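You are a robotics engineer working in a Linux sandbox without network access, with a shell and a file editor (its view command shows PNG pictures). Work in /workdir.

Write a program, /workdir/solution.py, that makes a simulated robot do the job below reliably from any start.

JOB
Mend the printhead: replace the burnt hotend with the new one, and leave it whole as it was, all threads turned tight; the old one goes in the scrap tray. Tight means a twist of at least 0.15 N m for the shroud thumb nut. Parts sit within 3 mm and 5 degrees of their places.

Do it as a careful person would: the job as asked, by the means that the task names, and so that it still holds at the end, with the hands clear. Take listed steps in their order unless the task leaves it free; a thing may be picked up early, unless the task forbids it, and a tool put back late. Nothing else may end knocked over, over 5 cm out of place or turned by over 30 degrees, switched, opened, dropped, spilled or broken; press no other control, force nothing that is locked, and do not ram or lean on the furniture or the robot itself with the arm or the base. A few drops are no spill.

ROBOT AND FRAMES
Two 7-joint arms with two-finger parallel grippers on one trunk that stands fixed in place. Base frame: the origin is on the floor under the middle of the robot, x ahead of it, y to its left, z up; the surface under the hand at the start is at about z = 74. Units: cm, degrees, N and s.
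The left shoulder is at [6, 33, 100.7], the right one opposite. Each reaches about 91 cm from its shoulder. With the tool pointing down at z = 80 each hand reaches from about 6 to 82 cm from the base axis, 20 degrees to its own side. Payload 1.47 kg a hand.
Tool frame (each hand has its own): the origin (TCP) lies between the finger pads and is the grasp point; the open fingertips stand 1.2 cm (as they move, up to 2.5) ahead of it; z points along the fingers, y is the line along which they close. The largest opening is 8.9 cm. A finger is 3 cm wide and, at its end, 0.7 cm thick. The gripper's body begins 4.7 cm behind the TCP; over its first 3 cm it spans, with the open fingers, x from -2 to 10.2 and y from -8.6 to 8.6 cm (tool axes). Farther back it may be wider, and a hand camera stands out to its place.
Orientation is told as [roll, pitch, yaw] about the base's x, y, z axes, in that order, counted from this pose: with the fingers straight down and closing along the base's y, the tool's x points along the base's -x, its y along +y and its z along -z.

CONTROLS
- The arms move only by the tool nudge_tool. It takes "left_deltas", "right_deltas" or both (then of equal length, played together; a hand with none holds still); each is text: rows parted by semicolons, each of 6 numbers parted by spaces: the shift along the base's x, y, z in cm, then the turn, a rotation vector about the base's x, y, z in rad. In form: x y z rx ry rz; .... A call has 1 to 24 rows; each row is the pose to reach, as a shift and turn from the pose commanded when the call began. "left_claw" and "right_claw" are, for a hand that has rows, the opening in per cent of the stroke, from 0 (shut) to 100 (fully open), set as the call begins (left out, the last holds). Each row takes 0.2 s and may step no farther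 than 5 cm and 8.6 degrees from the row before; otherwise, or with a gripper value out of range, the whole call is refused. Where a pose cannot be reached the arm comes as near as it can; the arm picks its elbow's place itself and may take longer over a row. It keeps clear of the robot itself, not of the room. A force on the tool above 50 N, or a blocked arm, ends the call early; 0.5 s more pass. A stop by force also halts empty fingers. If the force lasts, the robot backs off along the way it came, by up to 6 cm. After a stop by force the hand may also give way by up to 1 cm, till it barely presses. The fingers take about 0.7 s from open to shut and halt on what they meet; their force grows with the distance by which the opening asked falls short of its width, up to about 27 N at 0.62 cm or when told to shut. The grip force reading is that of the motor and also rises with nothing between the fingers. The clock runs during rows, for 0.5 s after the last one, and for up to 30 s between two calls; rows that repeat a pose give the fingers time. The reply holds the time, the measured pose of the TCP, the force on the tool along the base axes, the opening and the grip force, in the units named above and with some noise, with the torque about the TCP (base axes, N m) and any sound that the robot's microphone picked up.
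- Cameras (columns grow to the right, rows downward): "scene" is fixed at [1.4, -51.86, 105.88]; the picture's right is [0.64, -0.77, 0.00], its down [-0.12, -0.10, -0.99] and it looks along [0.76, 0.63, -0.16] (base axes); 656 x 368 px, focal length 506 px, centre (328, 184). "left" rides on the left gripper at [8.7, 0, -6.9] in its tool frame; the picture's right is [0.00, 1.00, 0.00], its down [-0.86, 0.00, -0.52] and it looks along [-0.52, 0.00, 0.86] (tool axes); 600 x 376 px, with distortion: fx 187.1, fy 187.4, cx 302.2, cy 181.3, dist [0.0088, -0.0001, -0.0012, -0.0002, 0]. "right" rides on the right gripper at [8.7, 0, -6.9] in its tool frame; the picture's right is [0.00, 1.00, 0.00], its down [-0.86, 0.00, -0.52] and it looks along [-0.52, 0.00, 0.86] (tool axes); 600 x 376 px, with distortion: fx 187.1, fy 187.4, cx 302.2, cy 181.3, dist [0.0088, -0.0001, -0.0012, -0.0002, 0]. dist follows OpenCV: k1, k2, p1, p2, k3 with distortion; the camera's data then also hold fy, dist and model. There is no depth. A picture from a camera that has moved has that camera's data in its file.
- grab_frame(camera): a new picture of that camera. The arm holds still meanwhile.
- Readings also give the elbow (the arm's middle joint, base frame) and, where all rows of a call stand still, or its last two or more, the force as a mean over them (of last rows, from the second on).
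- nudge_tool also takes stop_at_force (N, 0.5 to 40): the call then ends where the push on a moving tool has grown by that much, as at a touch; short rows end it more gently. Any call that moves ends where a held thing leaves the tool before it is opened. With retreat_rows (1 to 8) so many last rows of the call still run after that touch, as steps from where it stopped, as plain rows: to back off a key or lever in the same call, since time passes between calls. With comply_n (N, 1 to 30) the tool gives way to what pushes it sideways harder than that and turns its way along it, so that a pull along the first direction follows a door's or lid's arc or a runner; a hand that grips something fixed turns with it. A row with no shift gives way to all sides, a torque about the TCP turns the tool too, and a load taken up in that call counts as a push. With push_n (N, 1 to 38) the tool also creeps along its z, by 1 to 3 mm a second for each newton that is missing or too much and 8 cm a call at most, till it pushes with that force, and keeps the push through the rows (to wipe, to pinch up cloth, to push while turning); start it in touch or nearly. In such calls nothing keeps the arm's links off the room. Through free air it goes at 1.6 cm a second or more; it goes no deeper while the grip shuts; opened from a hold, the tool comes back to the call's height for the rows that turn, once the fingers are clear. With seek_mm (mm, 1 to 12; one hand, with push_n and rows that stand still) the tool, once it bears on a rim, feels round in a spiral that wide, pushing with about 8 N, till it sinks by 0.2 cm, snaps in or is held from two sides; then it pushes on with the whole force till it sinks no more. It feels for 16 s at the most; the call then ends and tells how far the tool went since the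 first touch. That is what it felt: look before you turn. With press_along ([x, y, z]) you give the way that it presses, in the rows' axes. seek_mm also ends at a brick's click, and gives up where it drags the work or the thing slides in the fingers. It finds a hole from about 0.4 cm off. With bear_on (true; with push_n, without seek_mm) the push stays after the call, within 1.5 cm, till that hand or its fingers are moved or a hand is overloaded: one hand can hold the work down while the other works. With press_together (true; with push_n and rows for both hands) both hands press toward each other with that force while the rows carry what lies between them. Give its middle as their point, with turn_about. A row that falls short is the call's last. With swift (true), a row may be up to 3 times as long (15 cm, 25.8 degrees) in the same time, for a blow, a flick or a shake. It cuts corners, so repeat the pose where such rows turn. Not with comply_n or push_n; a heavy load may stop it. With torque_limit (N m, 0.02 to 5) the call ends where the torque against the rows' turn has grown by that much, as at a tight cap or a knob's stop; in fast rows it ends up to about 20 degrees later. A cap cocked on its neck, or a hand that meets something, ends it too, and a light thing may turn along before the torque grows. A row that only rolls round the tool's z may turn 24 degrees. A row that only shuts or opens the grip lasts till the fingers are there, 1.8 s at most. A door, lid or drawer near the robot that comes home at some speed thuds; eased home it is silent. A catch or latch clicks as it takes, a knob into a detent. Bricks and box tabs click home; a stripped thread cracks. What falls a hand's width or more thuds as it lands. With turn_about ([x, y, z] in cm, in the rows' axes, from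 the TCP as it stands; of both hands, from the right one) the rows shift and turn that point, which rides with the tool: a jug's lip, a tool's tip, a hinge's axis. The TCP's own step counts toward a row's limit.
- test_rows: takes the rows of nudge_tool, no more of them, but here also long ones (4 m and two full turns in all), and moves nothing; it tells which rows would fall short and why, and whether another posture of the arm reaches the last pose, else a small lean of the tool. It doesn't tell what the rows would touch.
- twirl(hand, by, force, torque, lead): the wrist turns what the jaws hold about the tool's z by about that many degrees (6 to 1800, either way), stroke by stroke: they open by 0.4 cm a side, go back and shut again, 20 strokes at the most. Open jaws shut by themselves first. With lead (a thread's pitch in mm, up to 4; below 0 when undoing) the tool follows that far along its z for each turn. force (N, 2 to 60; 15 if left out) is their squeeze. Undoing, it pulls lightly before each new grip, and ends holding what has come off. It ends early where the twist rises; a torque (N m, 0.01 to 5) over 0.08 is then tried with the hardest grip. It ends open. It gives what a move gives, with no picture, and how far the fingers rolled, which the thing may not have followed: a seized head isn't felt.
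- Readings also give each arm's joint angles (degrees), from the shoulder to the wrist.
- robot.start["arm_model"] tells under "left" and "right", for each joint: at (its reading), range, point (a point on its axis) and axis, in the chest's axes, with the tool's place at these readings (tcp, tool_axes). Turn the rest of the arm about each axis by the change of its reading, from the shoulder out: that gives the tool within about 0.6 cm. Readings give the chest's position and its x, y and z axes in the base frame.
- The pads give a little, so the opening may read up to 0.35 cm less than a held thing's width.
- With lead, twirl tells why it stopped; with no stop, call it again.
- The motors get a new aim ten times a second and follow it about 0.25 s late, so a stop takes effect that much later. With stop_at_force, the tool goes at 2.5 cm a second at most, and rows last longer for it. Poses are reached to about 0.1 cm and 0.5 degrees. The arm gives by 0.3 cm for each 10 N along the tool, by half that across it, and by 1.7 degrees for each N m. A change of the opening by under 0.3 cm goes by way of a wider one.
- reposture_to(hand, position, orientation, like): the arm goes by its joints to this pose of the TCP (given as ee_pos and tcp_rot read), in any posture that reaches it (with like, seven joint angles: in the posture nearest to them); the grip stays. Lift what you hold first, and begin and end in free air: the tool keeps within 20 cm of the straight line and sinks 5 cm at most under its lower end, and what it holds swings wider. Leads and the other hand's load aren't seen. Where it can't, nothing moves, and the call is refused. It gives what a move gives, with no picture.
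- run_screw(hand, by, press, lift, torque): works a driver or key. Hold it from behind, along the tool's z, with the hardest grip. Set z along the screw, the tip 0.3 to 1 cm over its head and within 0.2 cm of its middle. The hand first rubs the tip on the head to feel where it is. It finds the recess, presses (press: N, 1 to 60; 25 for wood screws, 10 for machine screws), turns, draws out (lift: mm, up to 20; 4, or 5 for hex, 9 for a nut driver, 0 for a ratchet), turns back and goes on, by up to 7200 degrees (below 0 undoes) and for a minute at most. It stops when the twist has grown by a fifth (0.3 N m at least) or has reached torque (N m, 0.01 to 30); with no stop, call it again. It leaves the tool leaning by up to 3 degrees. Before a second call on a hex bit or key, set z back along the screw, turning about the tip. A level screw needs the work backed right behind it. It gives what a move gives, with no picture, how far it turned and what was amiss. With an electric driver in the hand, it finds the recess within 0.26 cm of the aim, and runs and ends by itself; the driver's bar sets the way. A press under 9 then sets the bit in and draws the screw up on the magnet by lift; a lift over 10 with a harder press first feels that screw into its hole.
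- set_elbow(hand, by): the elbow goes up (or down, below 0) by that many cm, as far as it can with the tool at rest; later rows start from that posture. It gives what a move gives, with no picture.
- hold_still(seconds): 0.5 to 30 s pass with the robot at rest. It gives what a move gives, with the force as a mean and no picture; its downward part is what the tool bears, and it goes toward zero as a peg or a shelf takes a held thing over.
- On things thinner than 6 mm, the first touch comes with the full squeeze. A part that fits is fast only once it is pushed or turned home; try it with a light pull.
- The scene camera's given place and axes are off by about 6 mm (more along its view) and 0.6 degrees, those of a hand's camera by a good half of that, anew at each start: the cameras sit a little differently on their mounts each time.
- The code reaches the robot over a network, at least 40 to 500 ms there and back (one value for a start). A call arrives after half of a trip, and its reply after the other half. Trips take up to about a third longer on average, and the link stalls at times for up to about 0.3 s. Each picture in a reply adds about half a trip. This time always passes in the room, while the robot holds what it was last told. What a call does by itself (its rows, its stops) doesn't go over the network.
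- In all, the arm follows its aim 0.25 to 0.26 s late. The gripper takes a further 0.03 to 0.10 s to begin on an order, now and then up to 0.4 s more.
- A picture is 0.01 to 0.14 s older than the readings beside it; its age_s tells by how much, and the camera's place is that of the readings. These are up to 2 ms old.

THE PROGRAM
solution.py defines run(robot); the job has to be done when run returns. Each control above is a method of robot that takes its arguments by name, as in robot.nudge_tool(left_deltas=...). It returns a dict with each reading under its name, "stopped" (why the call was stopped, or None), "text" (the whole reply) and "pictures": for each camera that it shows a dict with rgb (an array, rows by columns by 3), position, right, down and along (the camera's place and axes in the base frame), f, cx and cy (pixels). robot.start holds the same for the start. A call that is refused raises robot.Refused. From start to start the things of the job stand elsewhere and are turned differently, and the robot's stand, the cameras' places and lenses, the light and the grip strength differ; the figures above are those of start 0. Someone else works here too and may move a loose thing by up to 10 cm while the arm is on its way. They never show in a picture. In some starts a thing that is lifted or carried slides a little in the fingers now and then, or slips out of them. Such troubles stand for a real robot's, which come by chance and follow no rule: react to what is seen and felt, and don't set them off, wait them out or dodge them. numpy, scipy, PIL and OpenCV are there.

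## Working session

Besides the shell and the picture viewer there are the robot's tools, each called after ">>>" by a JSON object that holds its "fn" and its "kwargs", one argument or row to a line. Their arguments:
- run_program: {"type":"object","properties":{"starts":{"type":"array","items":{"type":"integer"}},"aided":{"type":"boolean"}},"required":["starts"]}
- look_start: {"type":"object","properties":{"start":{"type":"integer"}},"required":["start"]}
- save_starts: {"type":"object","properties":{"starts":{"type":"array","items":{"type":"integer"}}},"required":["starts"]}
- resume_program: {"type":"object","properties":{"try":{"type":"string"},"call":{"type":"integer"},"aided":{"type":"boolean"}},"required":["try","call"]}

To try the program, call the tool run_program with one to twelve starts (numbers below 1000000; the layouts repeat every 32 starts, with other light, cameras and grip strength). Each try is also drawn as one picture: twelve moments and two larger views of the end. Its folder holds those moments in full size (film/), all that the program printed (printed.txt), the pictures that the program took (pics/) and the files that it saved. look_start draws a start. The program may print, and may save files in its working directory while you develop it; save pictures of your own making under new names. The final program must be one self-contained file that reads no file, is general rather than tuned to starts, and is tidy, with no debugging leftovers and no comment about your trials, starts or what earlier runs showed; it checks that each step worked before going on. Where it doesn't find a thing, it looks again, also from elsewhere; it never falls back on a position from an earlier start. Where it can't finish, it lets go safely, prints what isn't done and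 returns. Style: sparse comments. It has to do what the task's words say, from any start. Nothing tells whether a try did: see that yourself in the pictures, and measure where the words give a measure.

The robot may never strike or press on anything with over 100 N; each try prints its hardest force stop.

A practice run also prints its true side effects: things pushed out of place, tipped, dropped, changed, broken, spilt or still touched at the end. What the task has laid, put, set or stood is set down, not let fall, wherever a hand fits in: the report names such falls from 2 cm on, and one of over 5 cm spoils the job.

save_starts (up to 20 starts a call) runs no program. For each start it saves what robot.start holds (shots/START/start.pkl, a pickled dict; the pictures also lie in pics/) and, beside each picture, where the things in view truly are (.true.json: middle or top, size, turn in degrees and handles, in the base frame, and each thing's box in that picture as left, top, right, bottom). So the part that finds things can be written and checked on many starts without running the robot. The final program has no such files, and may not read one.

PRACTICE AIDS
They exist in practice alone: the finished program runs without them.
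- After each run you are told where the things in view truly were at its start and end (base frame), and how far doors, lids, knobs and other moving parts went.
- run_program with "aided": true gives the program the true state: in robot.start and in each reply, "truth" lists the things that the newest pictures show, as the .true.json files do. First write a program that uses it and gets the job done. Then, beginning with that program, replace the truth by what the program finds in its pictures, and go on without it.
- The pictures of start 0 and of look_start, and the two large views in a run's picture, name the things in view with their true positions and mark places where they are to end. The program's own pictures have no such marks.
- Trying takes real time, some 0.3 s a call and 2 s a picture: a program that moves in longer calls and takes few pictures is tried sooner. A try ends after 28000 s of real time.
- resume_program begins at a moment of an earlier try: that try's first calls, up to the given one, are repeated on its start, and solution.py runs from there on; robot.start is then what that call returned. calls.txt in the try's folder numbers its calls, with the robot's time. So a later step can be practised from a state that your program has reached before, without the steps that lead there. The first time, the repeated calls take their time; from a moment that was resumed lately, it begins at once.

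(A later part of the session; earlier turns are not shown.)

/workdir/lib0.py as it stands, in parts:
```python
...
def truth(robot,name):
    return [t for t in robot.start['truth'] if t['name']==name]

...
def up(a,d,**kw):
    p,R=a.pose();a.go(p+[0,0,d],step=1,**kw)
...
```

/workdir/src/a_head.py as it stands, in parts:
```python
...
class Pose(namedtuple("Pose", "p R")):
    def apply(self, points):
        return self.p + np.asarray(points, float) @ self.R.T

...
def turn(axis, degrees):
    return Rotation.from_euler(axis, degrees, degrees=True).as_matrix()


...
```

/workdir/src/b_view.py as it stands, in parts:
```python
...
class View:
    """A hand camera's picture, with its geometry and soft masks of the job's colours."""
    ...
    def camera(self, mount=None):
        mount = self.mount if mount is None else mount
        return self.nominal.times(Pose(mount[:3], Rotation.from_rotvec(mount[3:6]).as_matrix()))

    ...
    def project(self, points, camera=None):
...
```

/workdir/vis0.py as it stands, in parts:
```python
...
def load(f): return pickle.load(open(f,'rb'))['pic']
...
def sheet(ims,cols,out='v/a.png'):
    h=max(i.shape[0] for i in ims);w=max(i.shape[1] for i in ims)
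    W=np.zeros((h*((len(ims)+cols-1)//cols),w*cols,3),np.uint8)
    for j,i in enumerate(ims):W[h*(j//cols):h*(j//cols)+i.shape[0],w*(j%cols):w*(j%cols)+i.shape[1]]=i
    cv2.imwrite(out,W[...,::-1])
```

View /workdir/v/a.png

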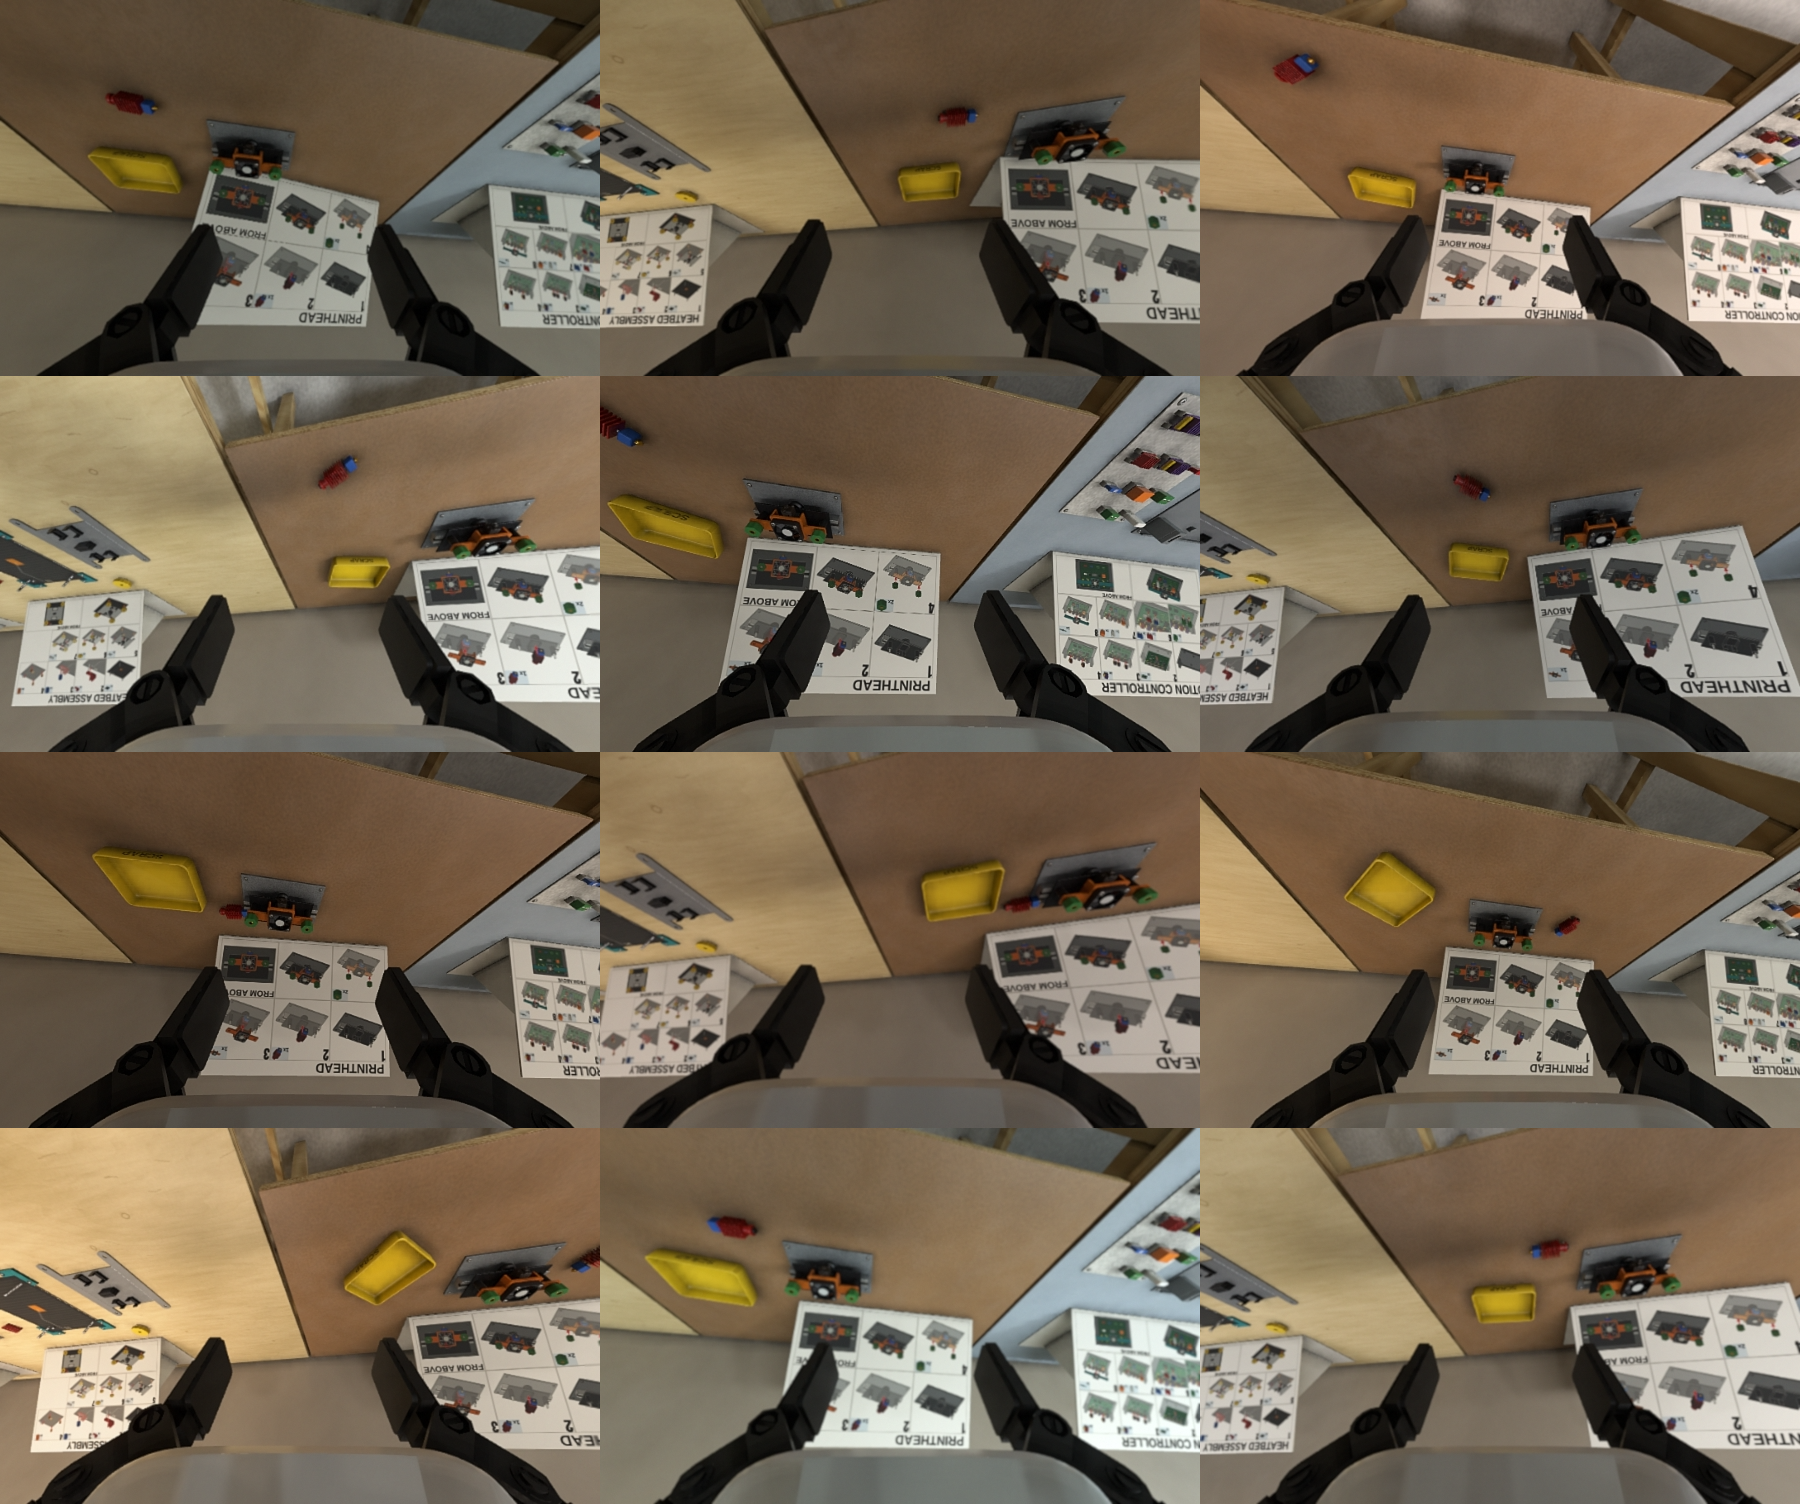

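```bash
cd /workdir && cat > dev.py <<'EOF'
import glob,pickle,sys,time
for f in sorted(glob.glob('src/*.py')): exec(compile(open(f).read(),f,'exec'))
from vis0 import sheet
def LV(f,mount=None,hand='left'):
    d=pickle.load(open(f,'rb'))
    return View(d['pic'],np.zeros(6) if mount is None else mount,d['state'].get(hand+'_gripper_width',8.85))
COL={'bench':(110,70,40),'white':(255,255,255),'dark':(70,70,120),'green':(0,255,0),'blue':(0,80,255),'red':(255,0,0),'orange':(255,140,0),'yellow':(255,255,0)}
def paint(v):
    im=np.zeros(v.rgb.shape,np.float32)
    for k,c in COL.items():
        m=v.masks[k][...,None];im=im*(1-m)+m*np.array(c,np.float32)
    im[v.masks['clear']<0.5]=v.rgb[v.masks['clear']<0.5]*0.7+(40,0,40)
    return np.clip(im,0,255).astype(np.uint8)
EOF
cat > t1.py <<'EOF'
from dev import *
ims=[]
for r in sorted(glob.glob('runs/011*')):
    for n,h in(('sl','left'),('sr','right')):
        t=time.time();v=LV(r+'/%s.pkl'%n,None,h);ims.append(paint(v));print(time.time()-t)
sheet(ims,3)
EOF
python3 t1.py | tail -2
```

```text
0.15596961975097656
0.08784008026123047
```

View /workdir/v/a.png

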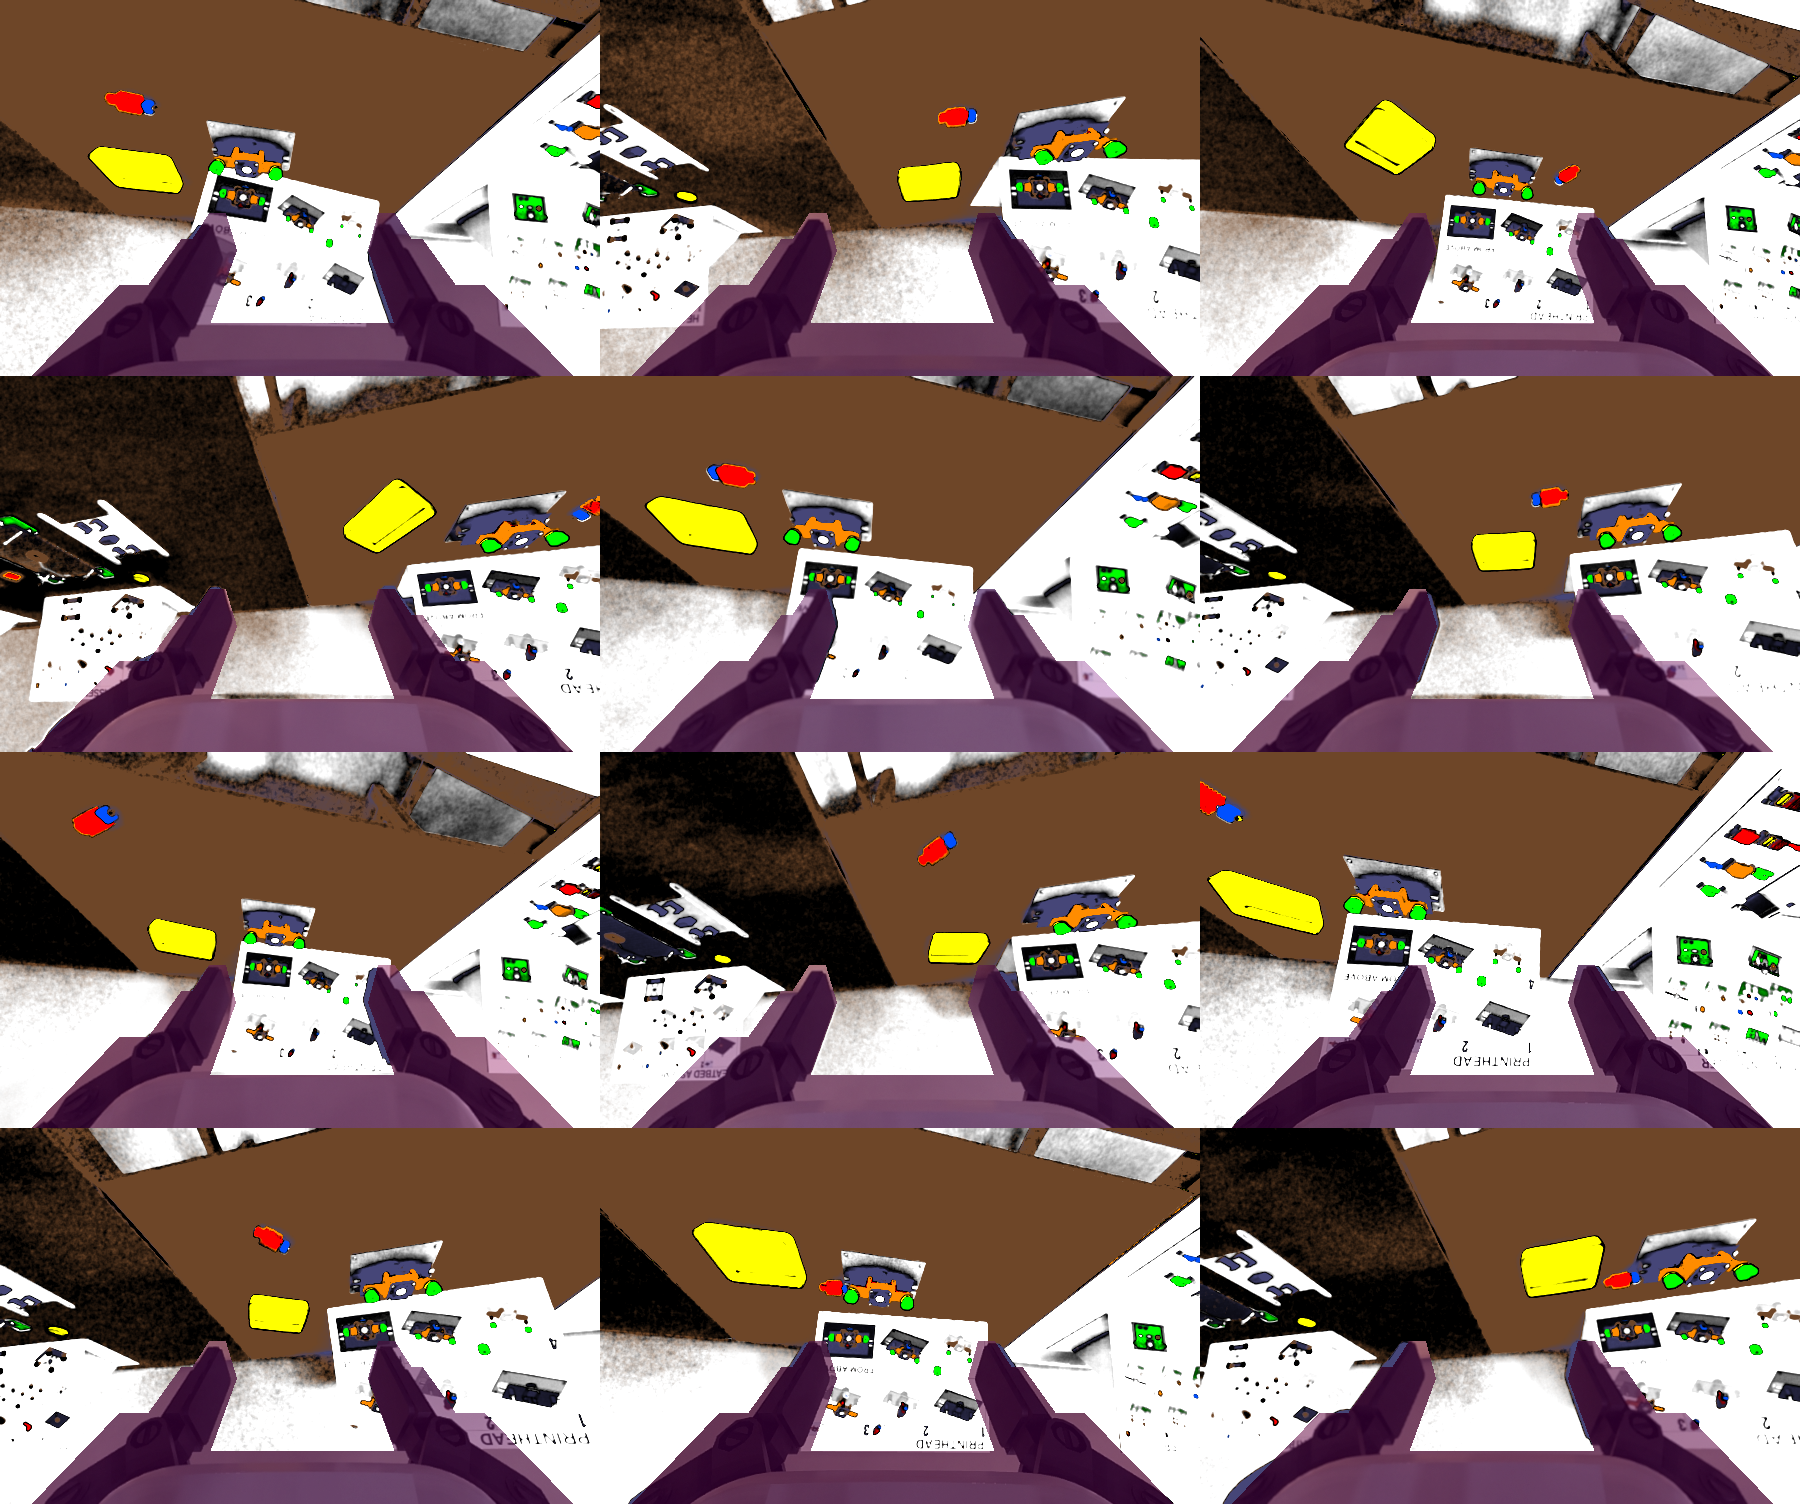

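```bash
cd /workdir && cat > t1.py <<'EOF'
from dev import *
m=np.load('cal0.npy')[:6];print(m)
ims=[]
for f in 'runs/005_start0/up.pkl runs/007_start0/p1.pkl runs/007_start0/q1.pkl runs/007_start0/s1.pkl runs/007_start0/s4.pkl runs/007_start0/h1.pkl runs/008_start0/c1.pkl runs/008_start0/n1.pkl runs/009_start0/n5.pkl runs/009_start0/b2.pkl runs/009_start0/n10.pkl runs/012_start0/d.pkl'.split():
    v=LV(f,m)
    ims+=[np.clip(255*(v.rgb/255)**0.7,0,255).astype(np.uint8)[60:330,150:450],paint(v)[60:330,150:450]]
sheet(ims,6)
EOF
python3 t1.py | tail -2
```

```text
[ 0.15943995  0.12071831 -0.44926206 -0.00299108  0.00830834 -0.00205942]
```

View /workdir/v/a.png

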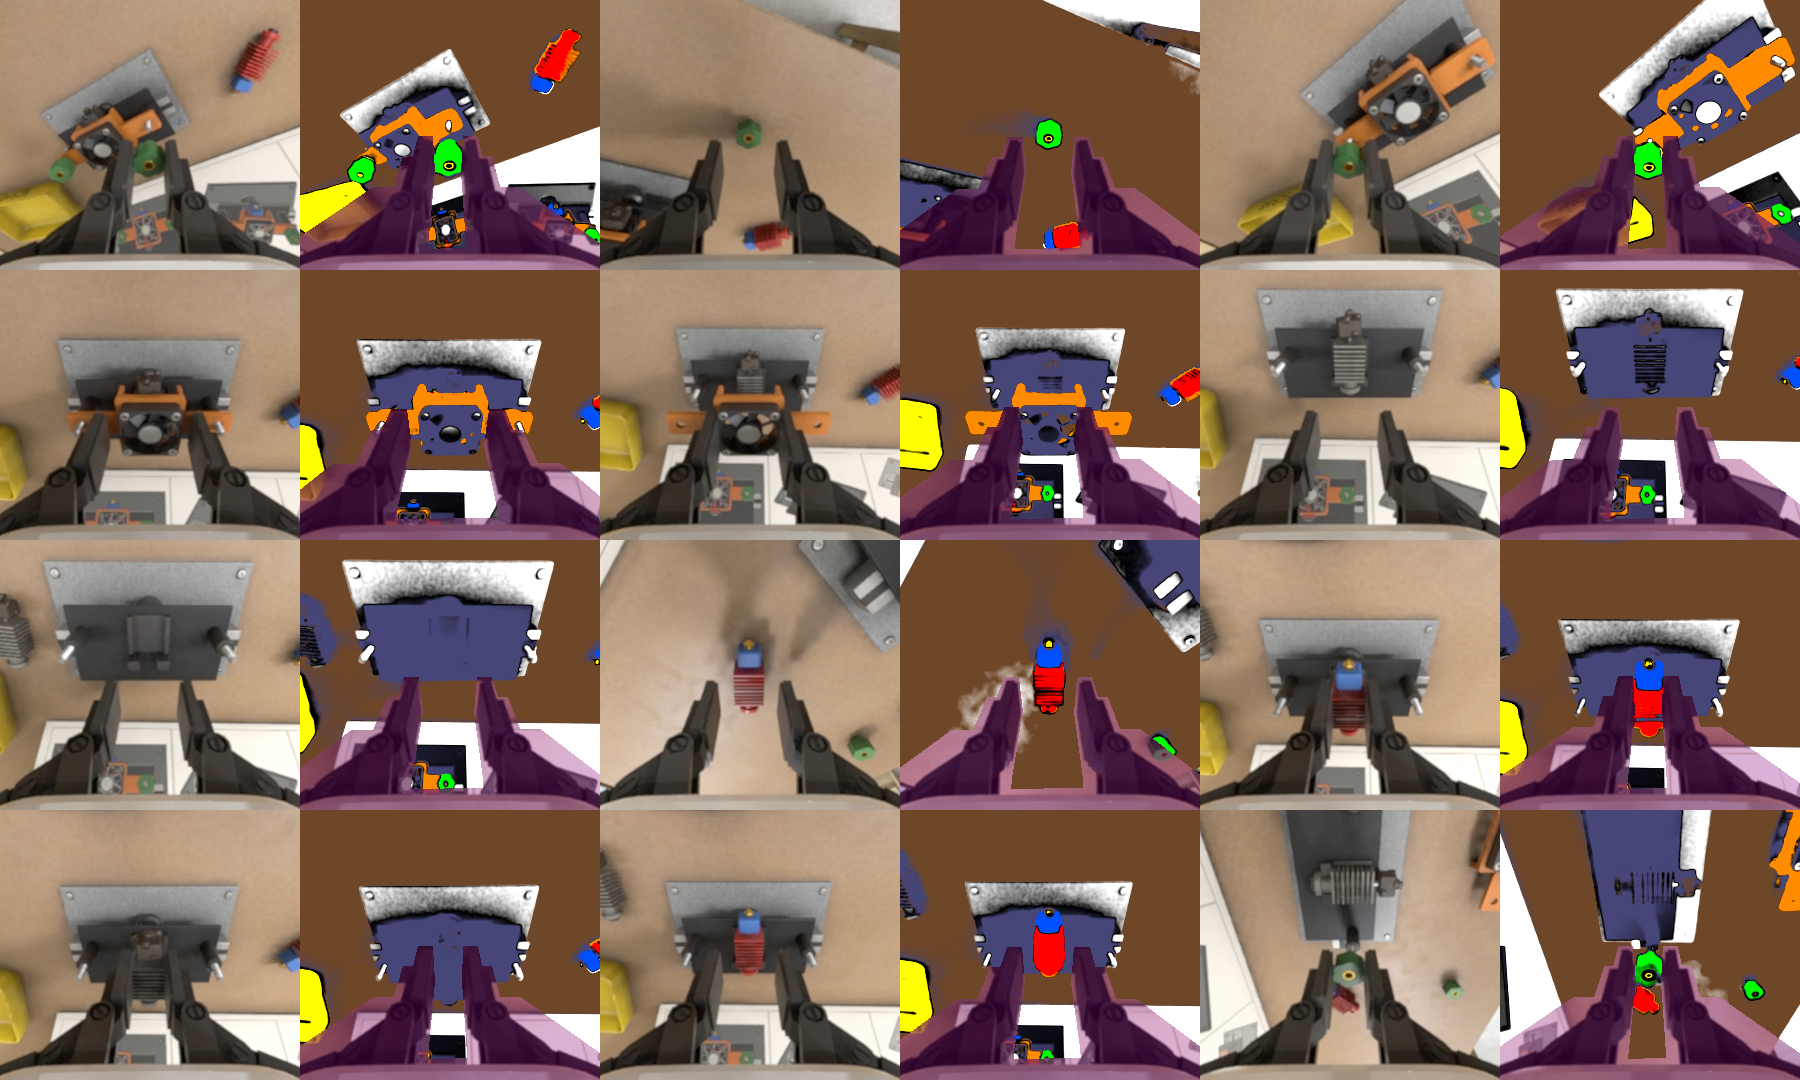

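```bash
cd /workdir && cat > t1.py <<'EOF'
from dev import *
m=np.load('cal0.npy')[:6]
def crop(v,P,half,n=300):
    c=v.project(np.array(P,float));d=np.linalg.norm(np.array(P)-v.camera().p);h=half/d*187
    M=np.array([[2*h/n,0,c[0]-h],[0,2*h/n,c[1]-h]])
    im=cv2.warpAffine(v.rgb,M,(n,n),flags=cv2.INTER_CUBIC|cv2.WARP_INVERSE_MAP)
    return np.clip(255*(np.clip(im,0,255)/np.percentile(im,99.5))**0.7,0,255).astype(np.uint8)
ims=[]
for r in ['runs/011_start1','runs/011_start8']:
    tr=pickle.load(open(r+'/truth.pkl','rb'));c=np.array([t for t in tr if t['name']=='fan shroud'][0]['centre'])
    n=np.array([t for t in tr if t['name']=='new hotend'][0]['centre'])
    for k in (1,2,3,4,5,6):
        v=LV(r+'/c%d.pkl'%k);ims.append(crop(v,c+[0,4.8,1.3],2.2))
    if r.endswith('8'):
      for k in (1,2,3,6,7,8):
        v=LV(r+'/c%d.pkl'%k);ims.append(crop(v,n,4.5))
for k in range(6):
    v=LV('runs/008_start0/n%d.pkl'%k,m);ims.append(crop(v,[68.1,21.1,75.1],4.2))
for k in range(6):
    v=LV('runs/007_start0/h%d.pkl'%k,m);ims.append(crop(v,[66.2,5.5,78],4.2))
sheet(ims,6)
EOF
python3 t1.py | tail -2
```

```text
(no output)
```

View /workdir/v/a.png

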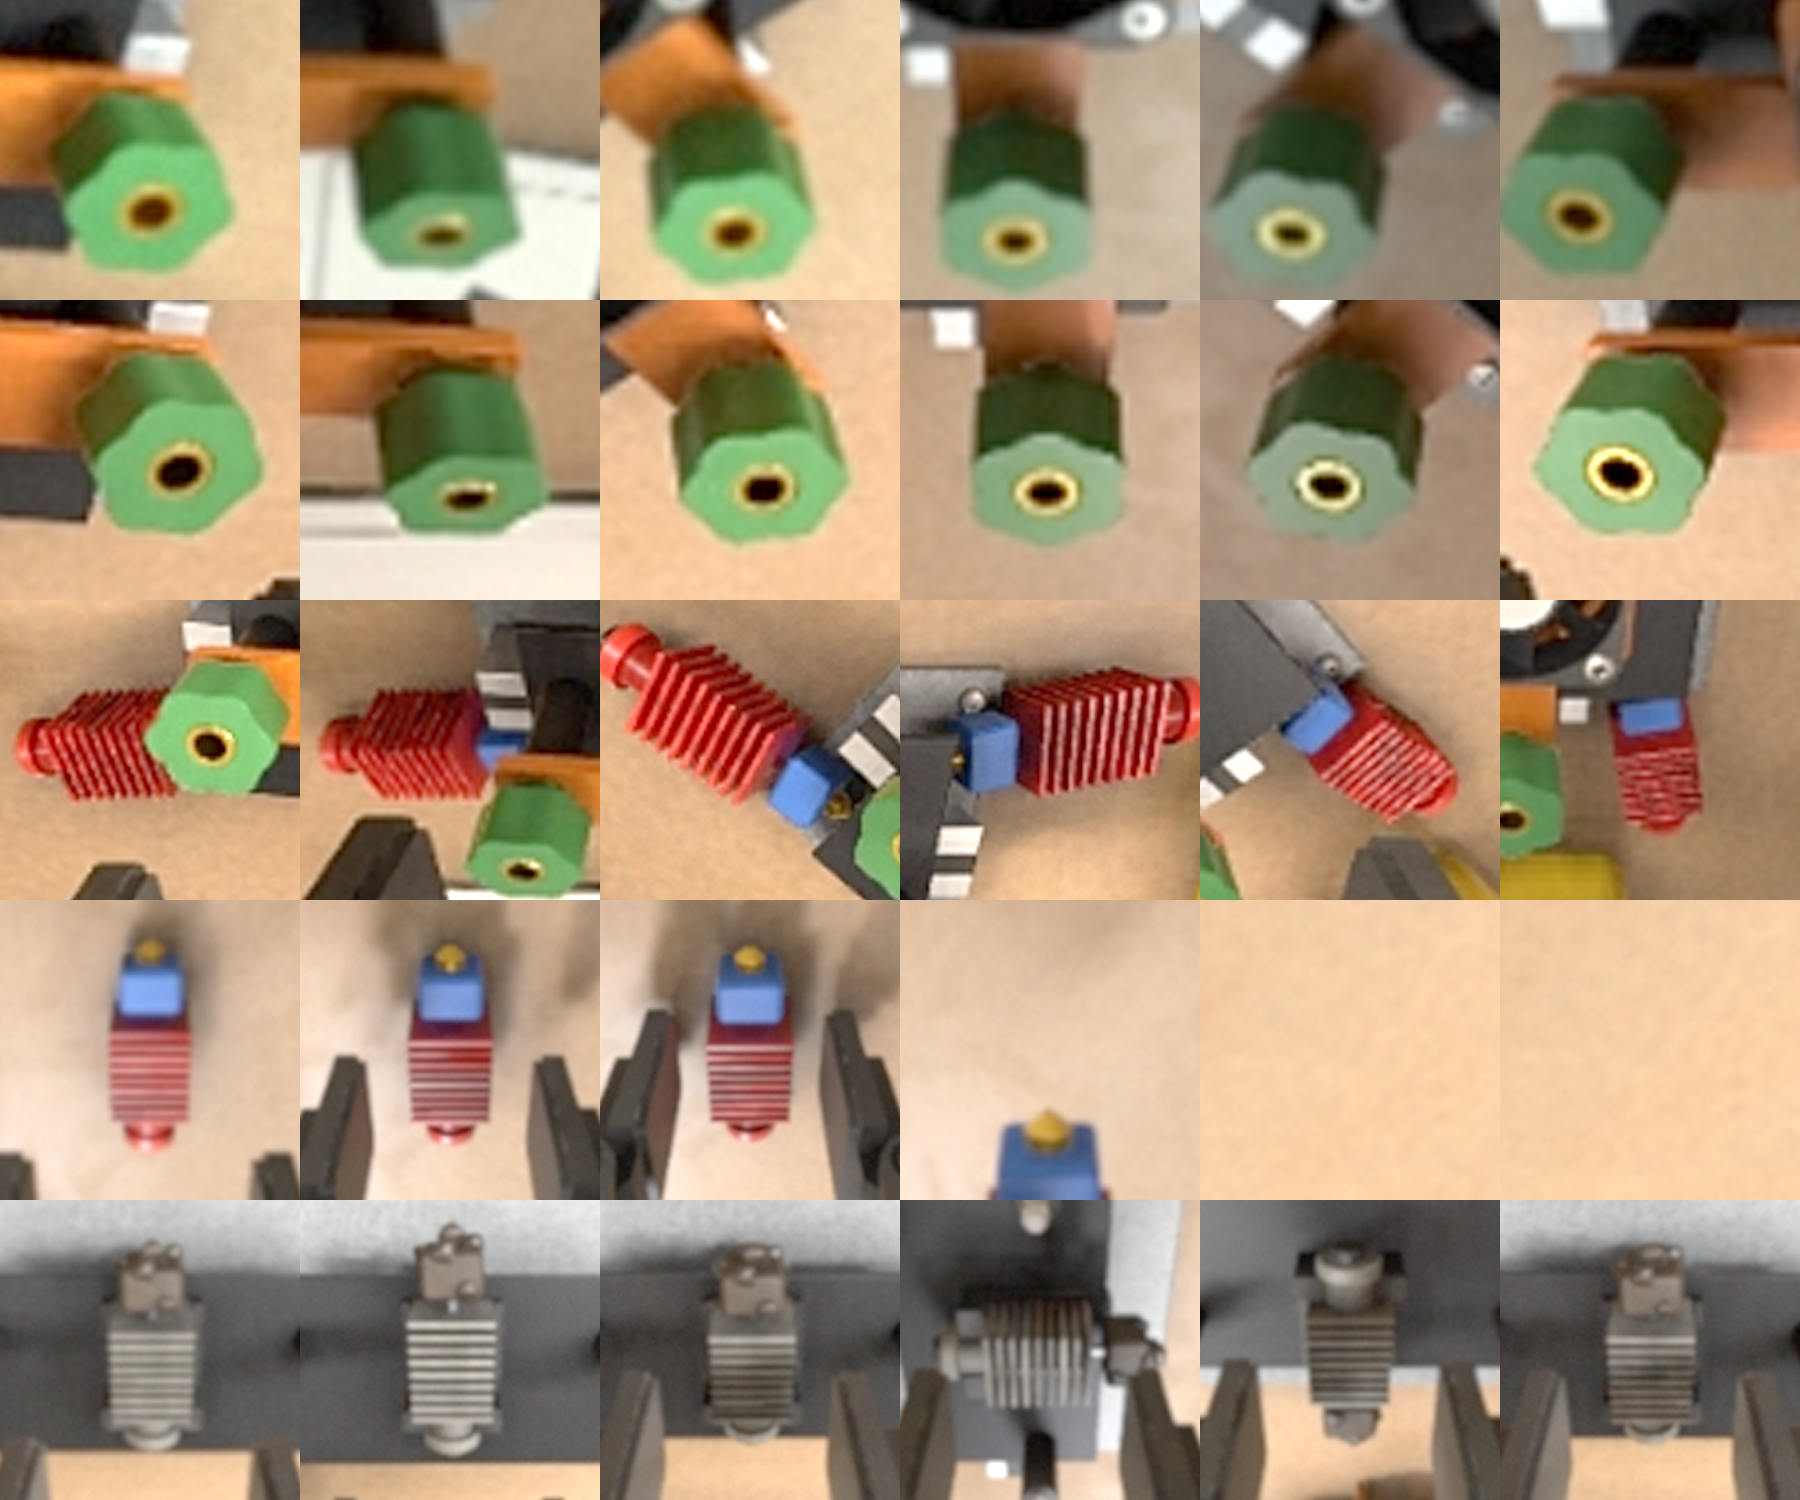

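```bash
cd /workdir && cat >> dev.py <<'EOF'
def crop(v,P,half,n=300,hulls=(),marks=(),src=None):
    c=v.project(np.array(P,float));d=np.linalg.norm(np.array(P)-v.camera().p);h=half/d*187
    M=np.array([[2*h/n,0,c[0]-h],[0,2*h/n,c[1]-h]])
    im=cv2.warpAffine(v.rgb if src is None else src.astype(np.float32),M,(n,n),flags=cv2.INTER_CUBIC|cv2.WARP_INVERSE_MAP)
    im=np.clip(255*(np.clip(im,0,255)/max(1,np.percentile(im,99.5)))**0.7,0,255).astype(np.uint8).copy()
    for H in hulls:
        q=(v.project(H)-c+h)*n/(2*h);cv2.polylines(im,[cv2.convexHull(np.round(q*16).astype(np.int32))],True,(0,255,255),1,cv2.LINE_AA,4)
    for p in marks:
        q=(v.project(np.array(p,float))-c+h)*n/(2*h);cv2.drawMarker(im,tuple(int(round(a)) for a in q),(255,0,255),0,7)
    return im
EOF
cat > t1.py <<'EOF'
from dev import *
m=np.load('cal0.npy')[:6]
ims=[]
body=box((-2.3,2.3),(-2.3,2.3),(3.7,5.5));ear=box((-.8,.8),(-5.7,5.7),(5.2,5.5))
def tp(f,name):
    d=pickle.load(open(f,'rb'));t=[t for t in d['f']['truth'] if t['name']==name][0];return t
for f in ['runs/007_start0/s%d.pkl'%k for k in (0,1,3,4,5)]+['runs/010_start0/s3.pkl','runs/003_start0/v5.pkl','runs/003_start0/v7.pkl']:
    v=LV(f,m)
    try:t=tp(f,'fan shroud')
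    except Exception as e: t=dict(centre=[66.5,5.5,79.1],yaw=-90)
    print(t)
    P=Pose(np.array(t['centre'])-[0,0,5.1],turn('z',t['yaw']+90))
    ims.append(crop(v,t['centre'],6.5,450,[P.apply(body),P.apply(ear)],P.apply([[0,4.8,5.5],[0,-4.8,5.5],[0,0,6.44]])))
sheet(ims,4)
EOF
python3 t1.py
```

```text
{'name': 'fan shroud', 'centre': [66.5, 5.6, 79.1], 'size': [11.4, 4.6, 2.8], 'yaw': -90.0, 'tilt': 0, 'foot_top_z': [77.7, 80.5]}
{'name': 'fan shroud', 'centre': [66.5, 5.6, 79.1], 'size': [11.4, 4.6, 2.8], 'yaw': -90.0, 'tilt': 0, 'foot_top_z': [77.7, 80.5]}
{'name': 'fan shroud', 'centre': [66.6, 5.5, 80.3], 'size': [11.4, 4.6, 2.8], 'yaw': -90.0, 'tilt': 0, 'foot_top_z': [78.9, 81.7]}
{'name': 'fan shroud', 'centre': [66.6, 5.5, 83.2], 'size': [11.4, 4.6, 2.8], 'yaw': -90.0, 'tilt': 0, 'foot_top_z': [81.8, 84.6]}
{'name': 'fan shroud', 'centre': [54.1, 3.1, 75.4], 'size': [11.4, 4.6, 2.8], 'yaw': -90.0, 'tilt': 0, 'foot_top_z': [74.0, 76.8]}
{'name': 'fan shroud', 'centre': [58.5, 3.8, 75.4], 'size': [11.4, 4.6, 2.8], 'yaw': -90.0, 'tilt': 0, 'foot_top_z': [74.0, 76.8]}
{'name': 'fan shroud', 'centre': [66.5, 5.5, 79.1], 'size': [11.4, 4.6, 2.8], 'yaw': -90.0, 'tilt': 0, 'foot_top_z': [77.7, 80.5]}
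{'name': 'fan shroud', 'centre': [66.5, 5.5, 79.1], 'size': [11.4, 4.6, 2.8], 'yaw': -90.0, 'tilt': 0, 'foot_top_z': [77.7, 80.5]}
```

View /workdir/v/a.png

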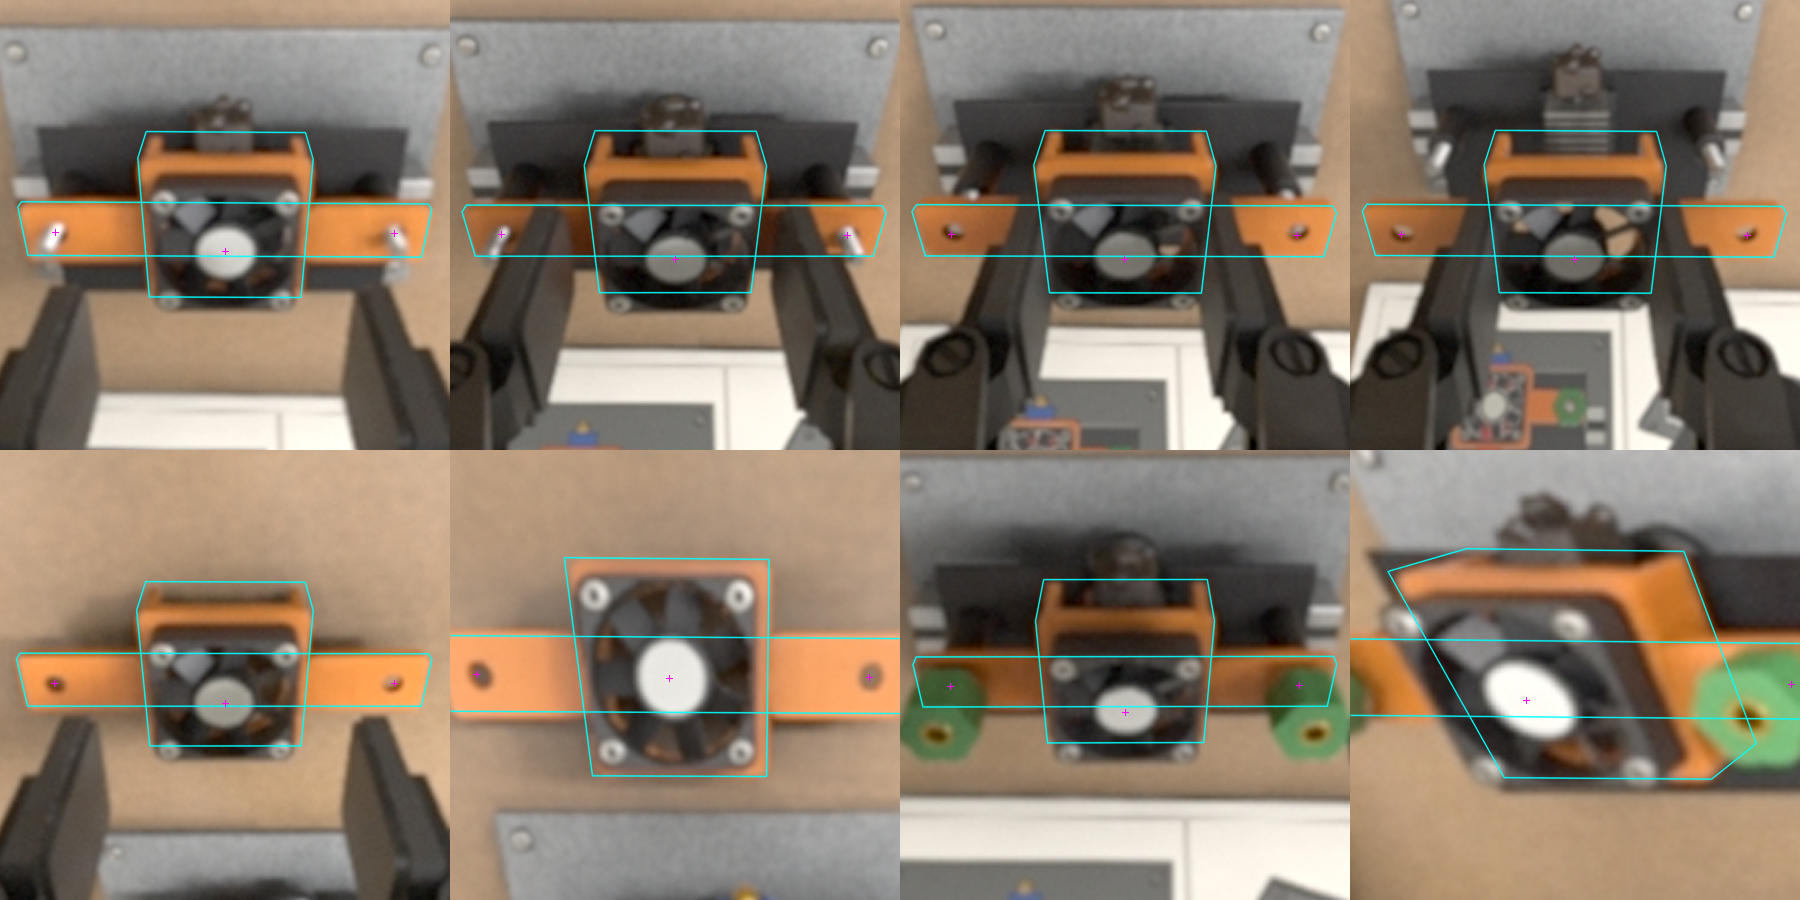

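```bash
cd /workdir && python3 -c "
import pickle,numpy as np
s=pickle.load(open('shots/0/start.pkl','rb'));print([k for k in s]);
for h in ('left','right'):
  m=s['arm_model'][h]
  for k,v in m.items():
    if isinstance(v,list) and isinstance(v[0],dict):
        for j in v:print(j)
    else: print(k,v)
"; for s in 1 3 6 10; do cut -c1-190 runs/011_start$s/log.txt | grep -E '^(c1|c2|c4|c6|c8|s)' ; echo; done; python3 - <<'EOF'
import json,glob,numpy as np
for s in range(32):
    T={}
    for f in glob.glob('/workdir/shots/%d/pics/*.true.json'%s):
        for t in json.load(open(f))['things']:T[t['name']]=t
    t=T.get('scrap tray') or T.get('scrap');c=t.get('centre',t.get('top'));l=T.get('leaflet',{})
    print(s,c[:2],t['yaw'],t['size'][:2],'dL %.1f dR %.1f'%(np.hypot(c[0]-6,c[1]-33),np.hypot(c[0]-6,c[1]+33)),l.get('centre'),l.get('yaw'))
EOF
```

```text
['stopped', 'text', 'time', 'left_ee_pos', 'left_tcp_rot', 'left_ft_force', 'left_torque', 'left_gripper_width', 'left_grasp_force', 'left_joint angles', 'left_elbow', 'right_ee_pos', 'right_tcp_rot', 'right_ft_force', 'right_torque', 'right_gripper_width', 'right_grasp_force', 'right_joint angles', 'right_elbow', 'chest position', 'chest axes', 'pictures', 'arm_model']
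at [75.56, -18.68, -49.15, 119.64, -14.64, 73.36, -147.75]
range [[-175.0, 175.0], [-116.0, 118.0], [-175.0, 175.0], [-3.0, 181.0], [-175.0, 175.0], [-95.0, 178.0], [-175.0, 175.0]]
point [[6.0, 33.0, 0.0], [6.0, 33.0, 0.0], [3.66, 42.09, 27.76], [8.32, 39.93, 28.86], [38.93, 22.94, 26.23], [38.93, 22.94, 26.23], [45.36, 18.88, 16.53]]
axis [[0.0, 0.0, -1.0], [0.9684, 0.2493, 0.0], [0.0799, -0.3102, -0.9473], [0.4548, 0.857, -0.2423], [-0.8104, 0.5111, 0.2864], [0.5334, 0.8459, -0.0001], [0.0001, 0.0001, 1.0]]
slides [False, False, False, False, False, False, False]
tcp [45.36, 18.88, 1.55]
tool_axes [[-1.0, -0.0003, 0.0001], [-0.0003, 1.0, -0.0001], [-0.0001, -0.0001, -1.0]]
at [65.71, -20.32, -36.25, 117.71, -12.06, 79.15, -146.52]
range [[-175.0, 175.0], [-116.0, 118.0], [-175.0, 175.0], [-3.0, 181.0], [-175.0, 175.0], [-95.0, 178.0], [-175.0, 175.0]]
point [[6.0, -33.0, 0.0], [6.0, -33.0, 0.0], [1.82, -42.27, 27.48], [6.28, -39.93, 28.95], [36.41, -21.93, 29.95], [36.41, -21.93, 29.95], [42.75, -17.73, 20.25]]
axis [[0.0, 0.0, 1.0], [-0.9115, 0.4113, 0.0], [-0.1428, -0.3165, 0.9378], [-0.507, 0.8371, 0.2053], [0.819, 0.5422, -0.1881], [-0.552, 0.8338, 0.0], [0.0001, 0.0001, -1.0]]
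slides [False, False, False, False, False, False, False]
tcp [42.75, -17.73, 5.27]
tool_axes [[-1.0, -0.0004, -0.0001], [-0.0004, 1.0, 0.0001], [0.0001, 0.0001, -1.0]]
c1 t 14.9 [67.52, 10.38, 85.56] [-0.2, 0.1, 5.4] F [-0.16, -0.1, 0.29] Tz 0.01 w 8.87 g 0.1 J7 -157.5  
c2 t 18.1 [61.61, 10.53, 85.01] [0.2, -14.7, 4.9] F [0.11, -0.03, -0.15] Tz -0.03 w 8.87 g 0.0 J7 -148.7  
c4 t 24.2 [66.6, 10.39, 85.54] [0.0, 0.2, 89.9] F [0.14, 0.07, 0.07] Tz 0.0 w 8.87 g 0.1 J7 -79.4  
c6 t 30.4 [66.65, 10.5, 85.67] [0.2, 0.0, -179.9] F [-0.09, 0.07, -0.27] Tz 0.01 w 8.87 g 0.0 J7 4.8  
c8 t 36.6 [66.43, 10.59, 85.6] [0.1, 0.2, -89.9] F [0.19, -0.27, -0.45] Tz 0.0 w 8.87 g 0.0 J7 89.2  

c1 t 15.6 [72.41, 15.15, 85.66] [-0.1, -0.1, 5.3] F [0.22, -0.31, -0.42] Tz 0.01 w 8.89 g 0.1 J7 -170.3  
c2 t 17.9 [66.43, 15.61, 85.24] [0.0, -15.0, 4.9] F [0.19, -0.07, 0.05] Tz 0.04 w 8.89 g 0.0 J7 -168.4  
c4 t 24.1 [71.56, 15.48, 85.62] [-0.1, 0.1, 90.1] F [0.03, 0.01, -0.07] Tz 0.01 w 8.89 g 0.0 J7 -89.2  
c6 t 29.9 [71.48, 15.41, 85.55] [-0.1, 0.1, 180.0] F [0.39, -0.24, 0.2] Tz 0.01 w 8.89 g 0.0 J7 -3.4  
c8 t 35.7 [71.48, 15.54, 85.62] [0.1, -0.3, -89.9] F [0.47, -0.01, 0.09] Tz 0.0 w 8.89 g 0.0 J7 83.4  

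c1 t 18.0 [67.38, 0.59, 85.54] [0.0, -0.2, 5.0] F [-0.28, 0.42, -0.03] Tz 0.02 w 8.89 g 0.1 J7 -149.9  
c2 t 20.7 [61.47, 0.55, 85.06] [0.0, -15.0, 4.9] F [-0.15, 0.05, 0.2] Tz 0.01 w 8.89 g 0.1 J7 -141.3  
c4 t 27.8 [66.46, 0.38, 85.55] [0.1, 0.0, 90.0] F [-0.1, 0.1, 0.02] Tz -0.01 w 8.89 g 0.0 J7 -70.4  
c6 t 34.8 [66.48, 0.51, 85.62] [0.1, -0.2, -179.9] F [-0.3, -0.11, -0.12] Tz 0.01 w 8.89 g 0.2 J7 15.2  
c8 t 41.8 [66.57, 0.47, 85.68] [0.0, 0.2, -89.9] F [-0.03, 0.0, -0.21] Tz -0.02 w 8.89 g 0.0 J7 101.5  

c1 t 20.1 [72.47, 20.58, 85.72] [-0.4, 0.3, 5.1] F [-0.01, 0.17, -0.38] Tz -0.01 w 8.88 g 0.1 J7 -175.4  
c2 t 23.4 [66.47, 20.55, 85.03] [0.2, -14.9, 5.1] F [-0.19, -0.09, 0.13] Tz -0.01 w 8.88 g 0.0 J7 -169.3  
c4 t 31.4 [71.55, 20.53, 85.64] [0.0, -0.1, 89.8] F [-0.33, 0.03, -0.19] Tz -0.02 w 8.88 g 0.2 J7 -92.3  
c6 t 39.5 [71.55, 20.45, 85.62] [0.0, 0.1, 179.9] F [0.49, 0.28, 0.1] Tz 0.01 w 8.88 g 0.1 J7 -7.3  
c8 t 47.4 [71.5, 20.61, 85.58] [-0.1, 0.1, -89.9] F [0.2, -0.43, -0.05] Tz 0.02 w 8.88 g 0.0 J7 78.9  

0 [75.1, -16.0] -101.0 [13.0, 10.0] dL 84.7 dR 71.2 None None
1 [76.6, -12.4] -91.0 [13.0, 10.0] dL 83.9 dR 73.5 None None
2 [62.5, -15.6] -106.0 [13.0, 10.0] dL 74.5 dR 59.1 None None
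3 [82.4, -5.9] -101.0 [12.4, 9.4] dL 85.7 dR 81.1 None None
4 [73.2, -10.2] -78.0 [13.0, 10.0] dL 79.9 dR 71.0 None None
5 [71.1, -1.8] 107.0 [12.4, 9.4] dL 73.8 dR 72.2 None None
6 [75.2, -23.7] -111.0 [13.0, 10.0] dL 89.5 dR 69.8 None None
7 [79.2, -12.8] -107.0 [12.4, 9.4] dL 86.3 dR 75.9 None None
8 [65.5, -5.5] -88.0 [13.0, 10.0] dL 70.9 dR 65.5 None None
9 [60.9, -23.3] -28.0 [13.0, 10.0] dL 78.6 dR 55.8 None None
10 [67.3, -0.9] -43.0 [13.0, 10.0] dL 70.0 dR 69.2 None None
11 [79.9, -9.8] -120.0 [12.4, 9.4] dL 85.4 dR 77.5 [85.8, 25.3, 87.3] -82.0
12 [61.5, -8.0] 170.0 [13.0, 10.0] dL 69.0 dR 60.9 None None
13 [72.7, -17.5] -95.0 [12.4, 9.4] dL 83.7 dR 68.5 None None
14 [65.6, -16.7] -158.0 [12.4, 9.4] dL 77.6 dR 61.8 None None
15 [64.4, -13.8] -81.0 [13.0, 10.0] dL 74.8 dR 61.5 None None
16 [57.6, -7.9] 114.0 [13.0, 10.0] dL 65.8 dR 57.4 None None
17 [62.1, -18.3] -40.0 [13.0, 10.0] dL 76.0 dR 58.0 None None
18 [71.0, -18.9] -88.0 [12.4, 9.4] dL 83.2 dR 66.5 None None
19 [61.9, -14.5] -69.0 [13.0, 10.0] dL 73.4 dR 58.9 None None
20 [64.8, 1.3] -59.0 [13.0, 10.0] dL 66.8 dR 68.1 None None
21 [75.4, -13.9] -115.0 [13.0, 10.0] dL 83.8 dR 72.0 None None
22 [84.1, -8.4] -88.0 [12.4, 9.4] dL 88.4 dR 81.9 None None
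23 [60.3, -14.4] -39.0 [13.0, 10.0] dL 72.1 dR 57.4 None None
24 [75.2, 1.4] 101.0 [12.4, 9.4] dL 76.1 dR 77.3 None None
25 [77.4, -1.8] -128.0 [13.0, 10.0] dL 79.4 dR 77.9 None None
26 [63.6, 1.6] 153.0 [13.0, 10.0] dL 65.6 dR 67.2 None None
27 [75.8, -13.9] -119.0 [12.4, 9.4] dL 84.1 dR 72.4 None None
28 [69.7, -7.6] -91.0 [12.4, 9.4] dL 75.5 dR 68.6 None None
29 [61.4, -11.5] 82.0 [13.0, 10.0] dL 71.1 dR 59.4 None None
30 [78.9, -2.8] -70.0 [13.0, 10.0] dL 81.2 dR 78.9 None None
31 [57.5, -17.2] -76.0 [13.0, 10.0] dL 71.9 dR 53.9 None None
```

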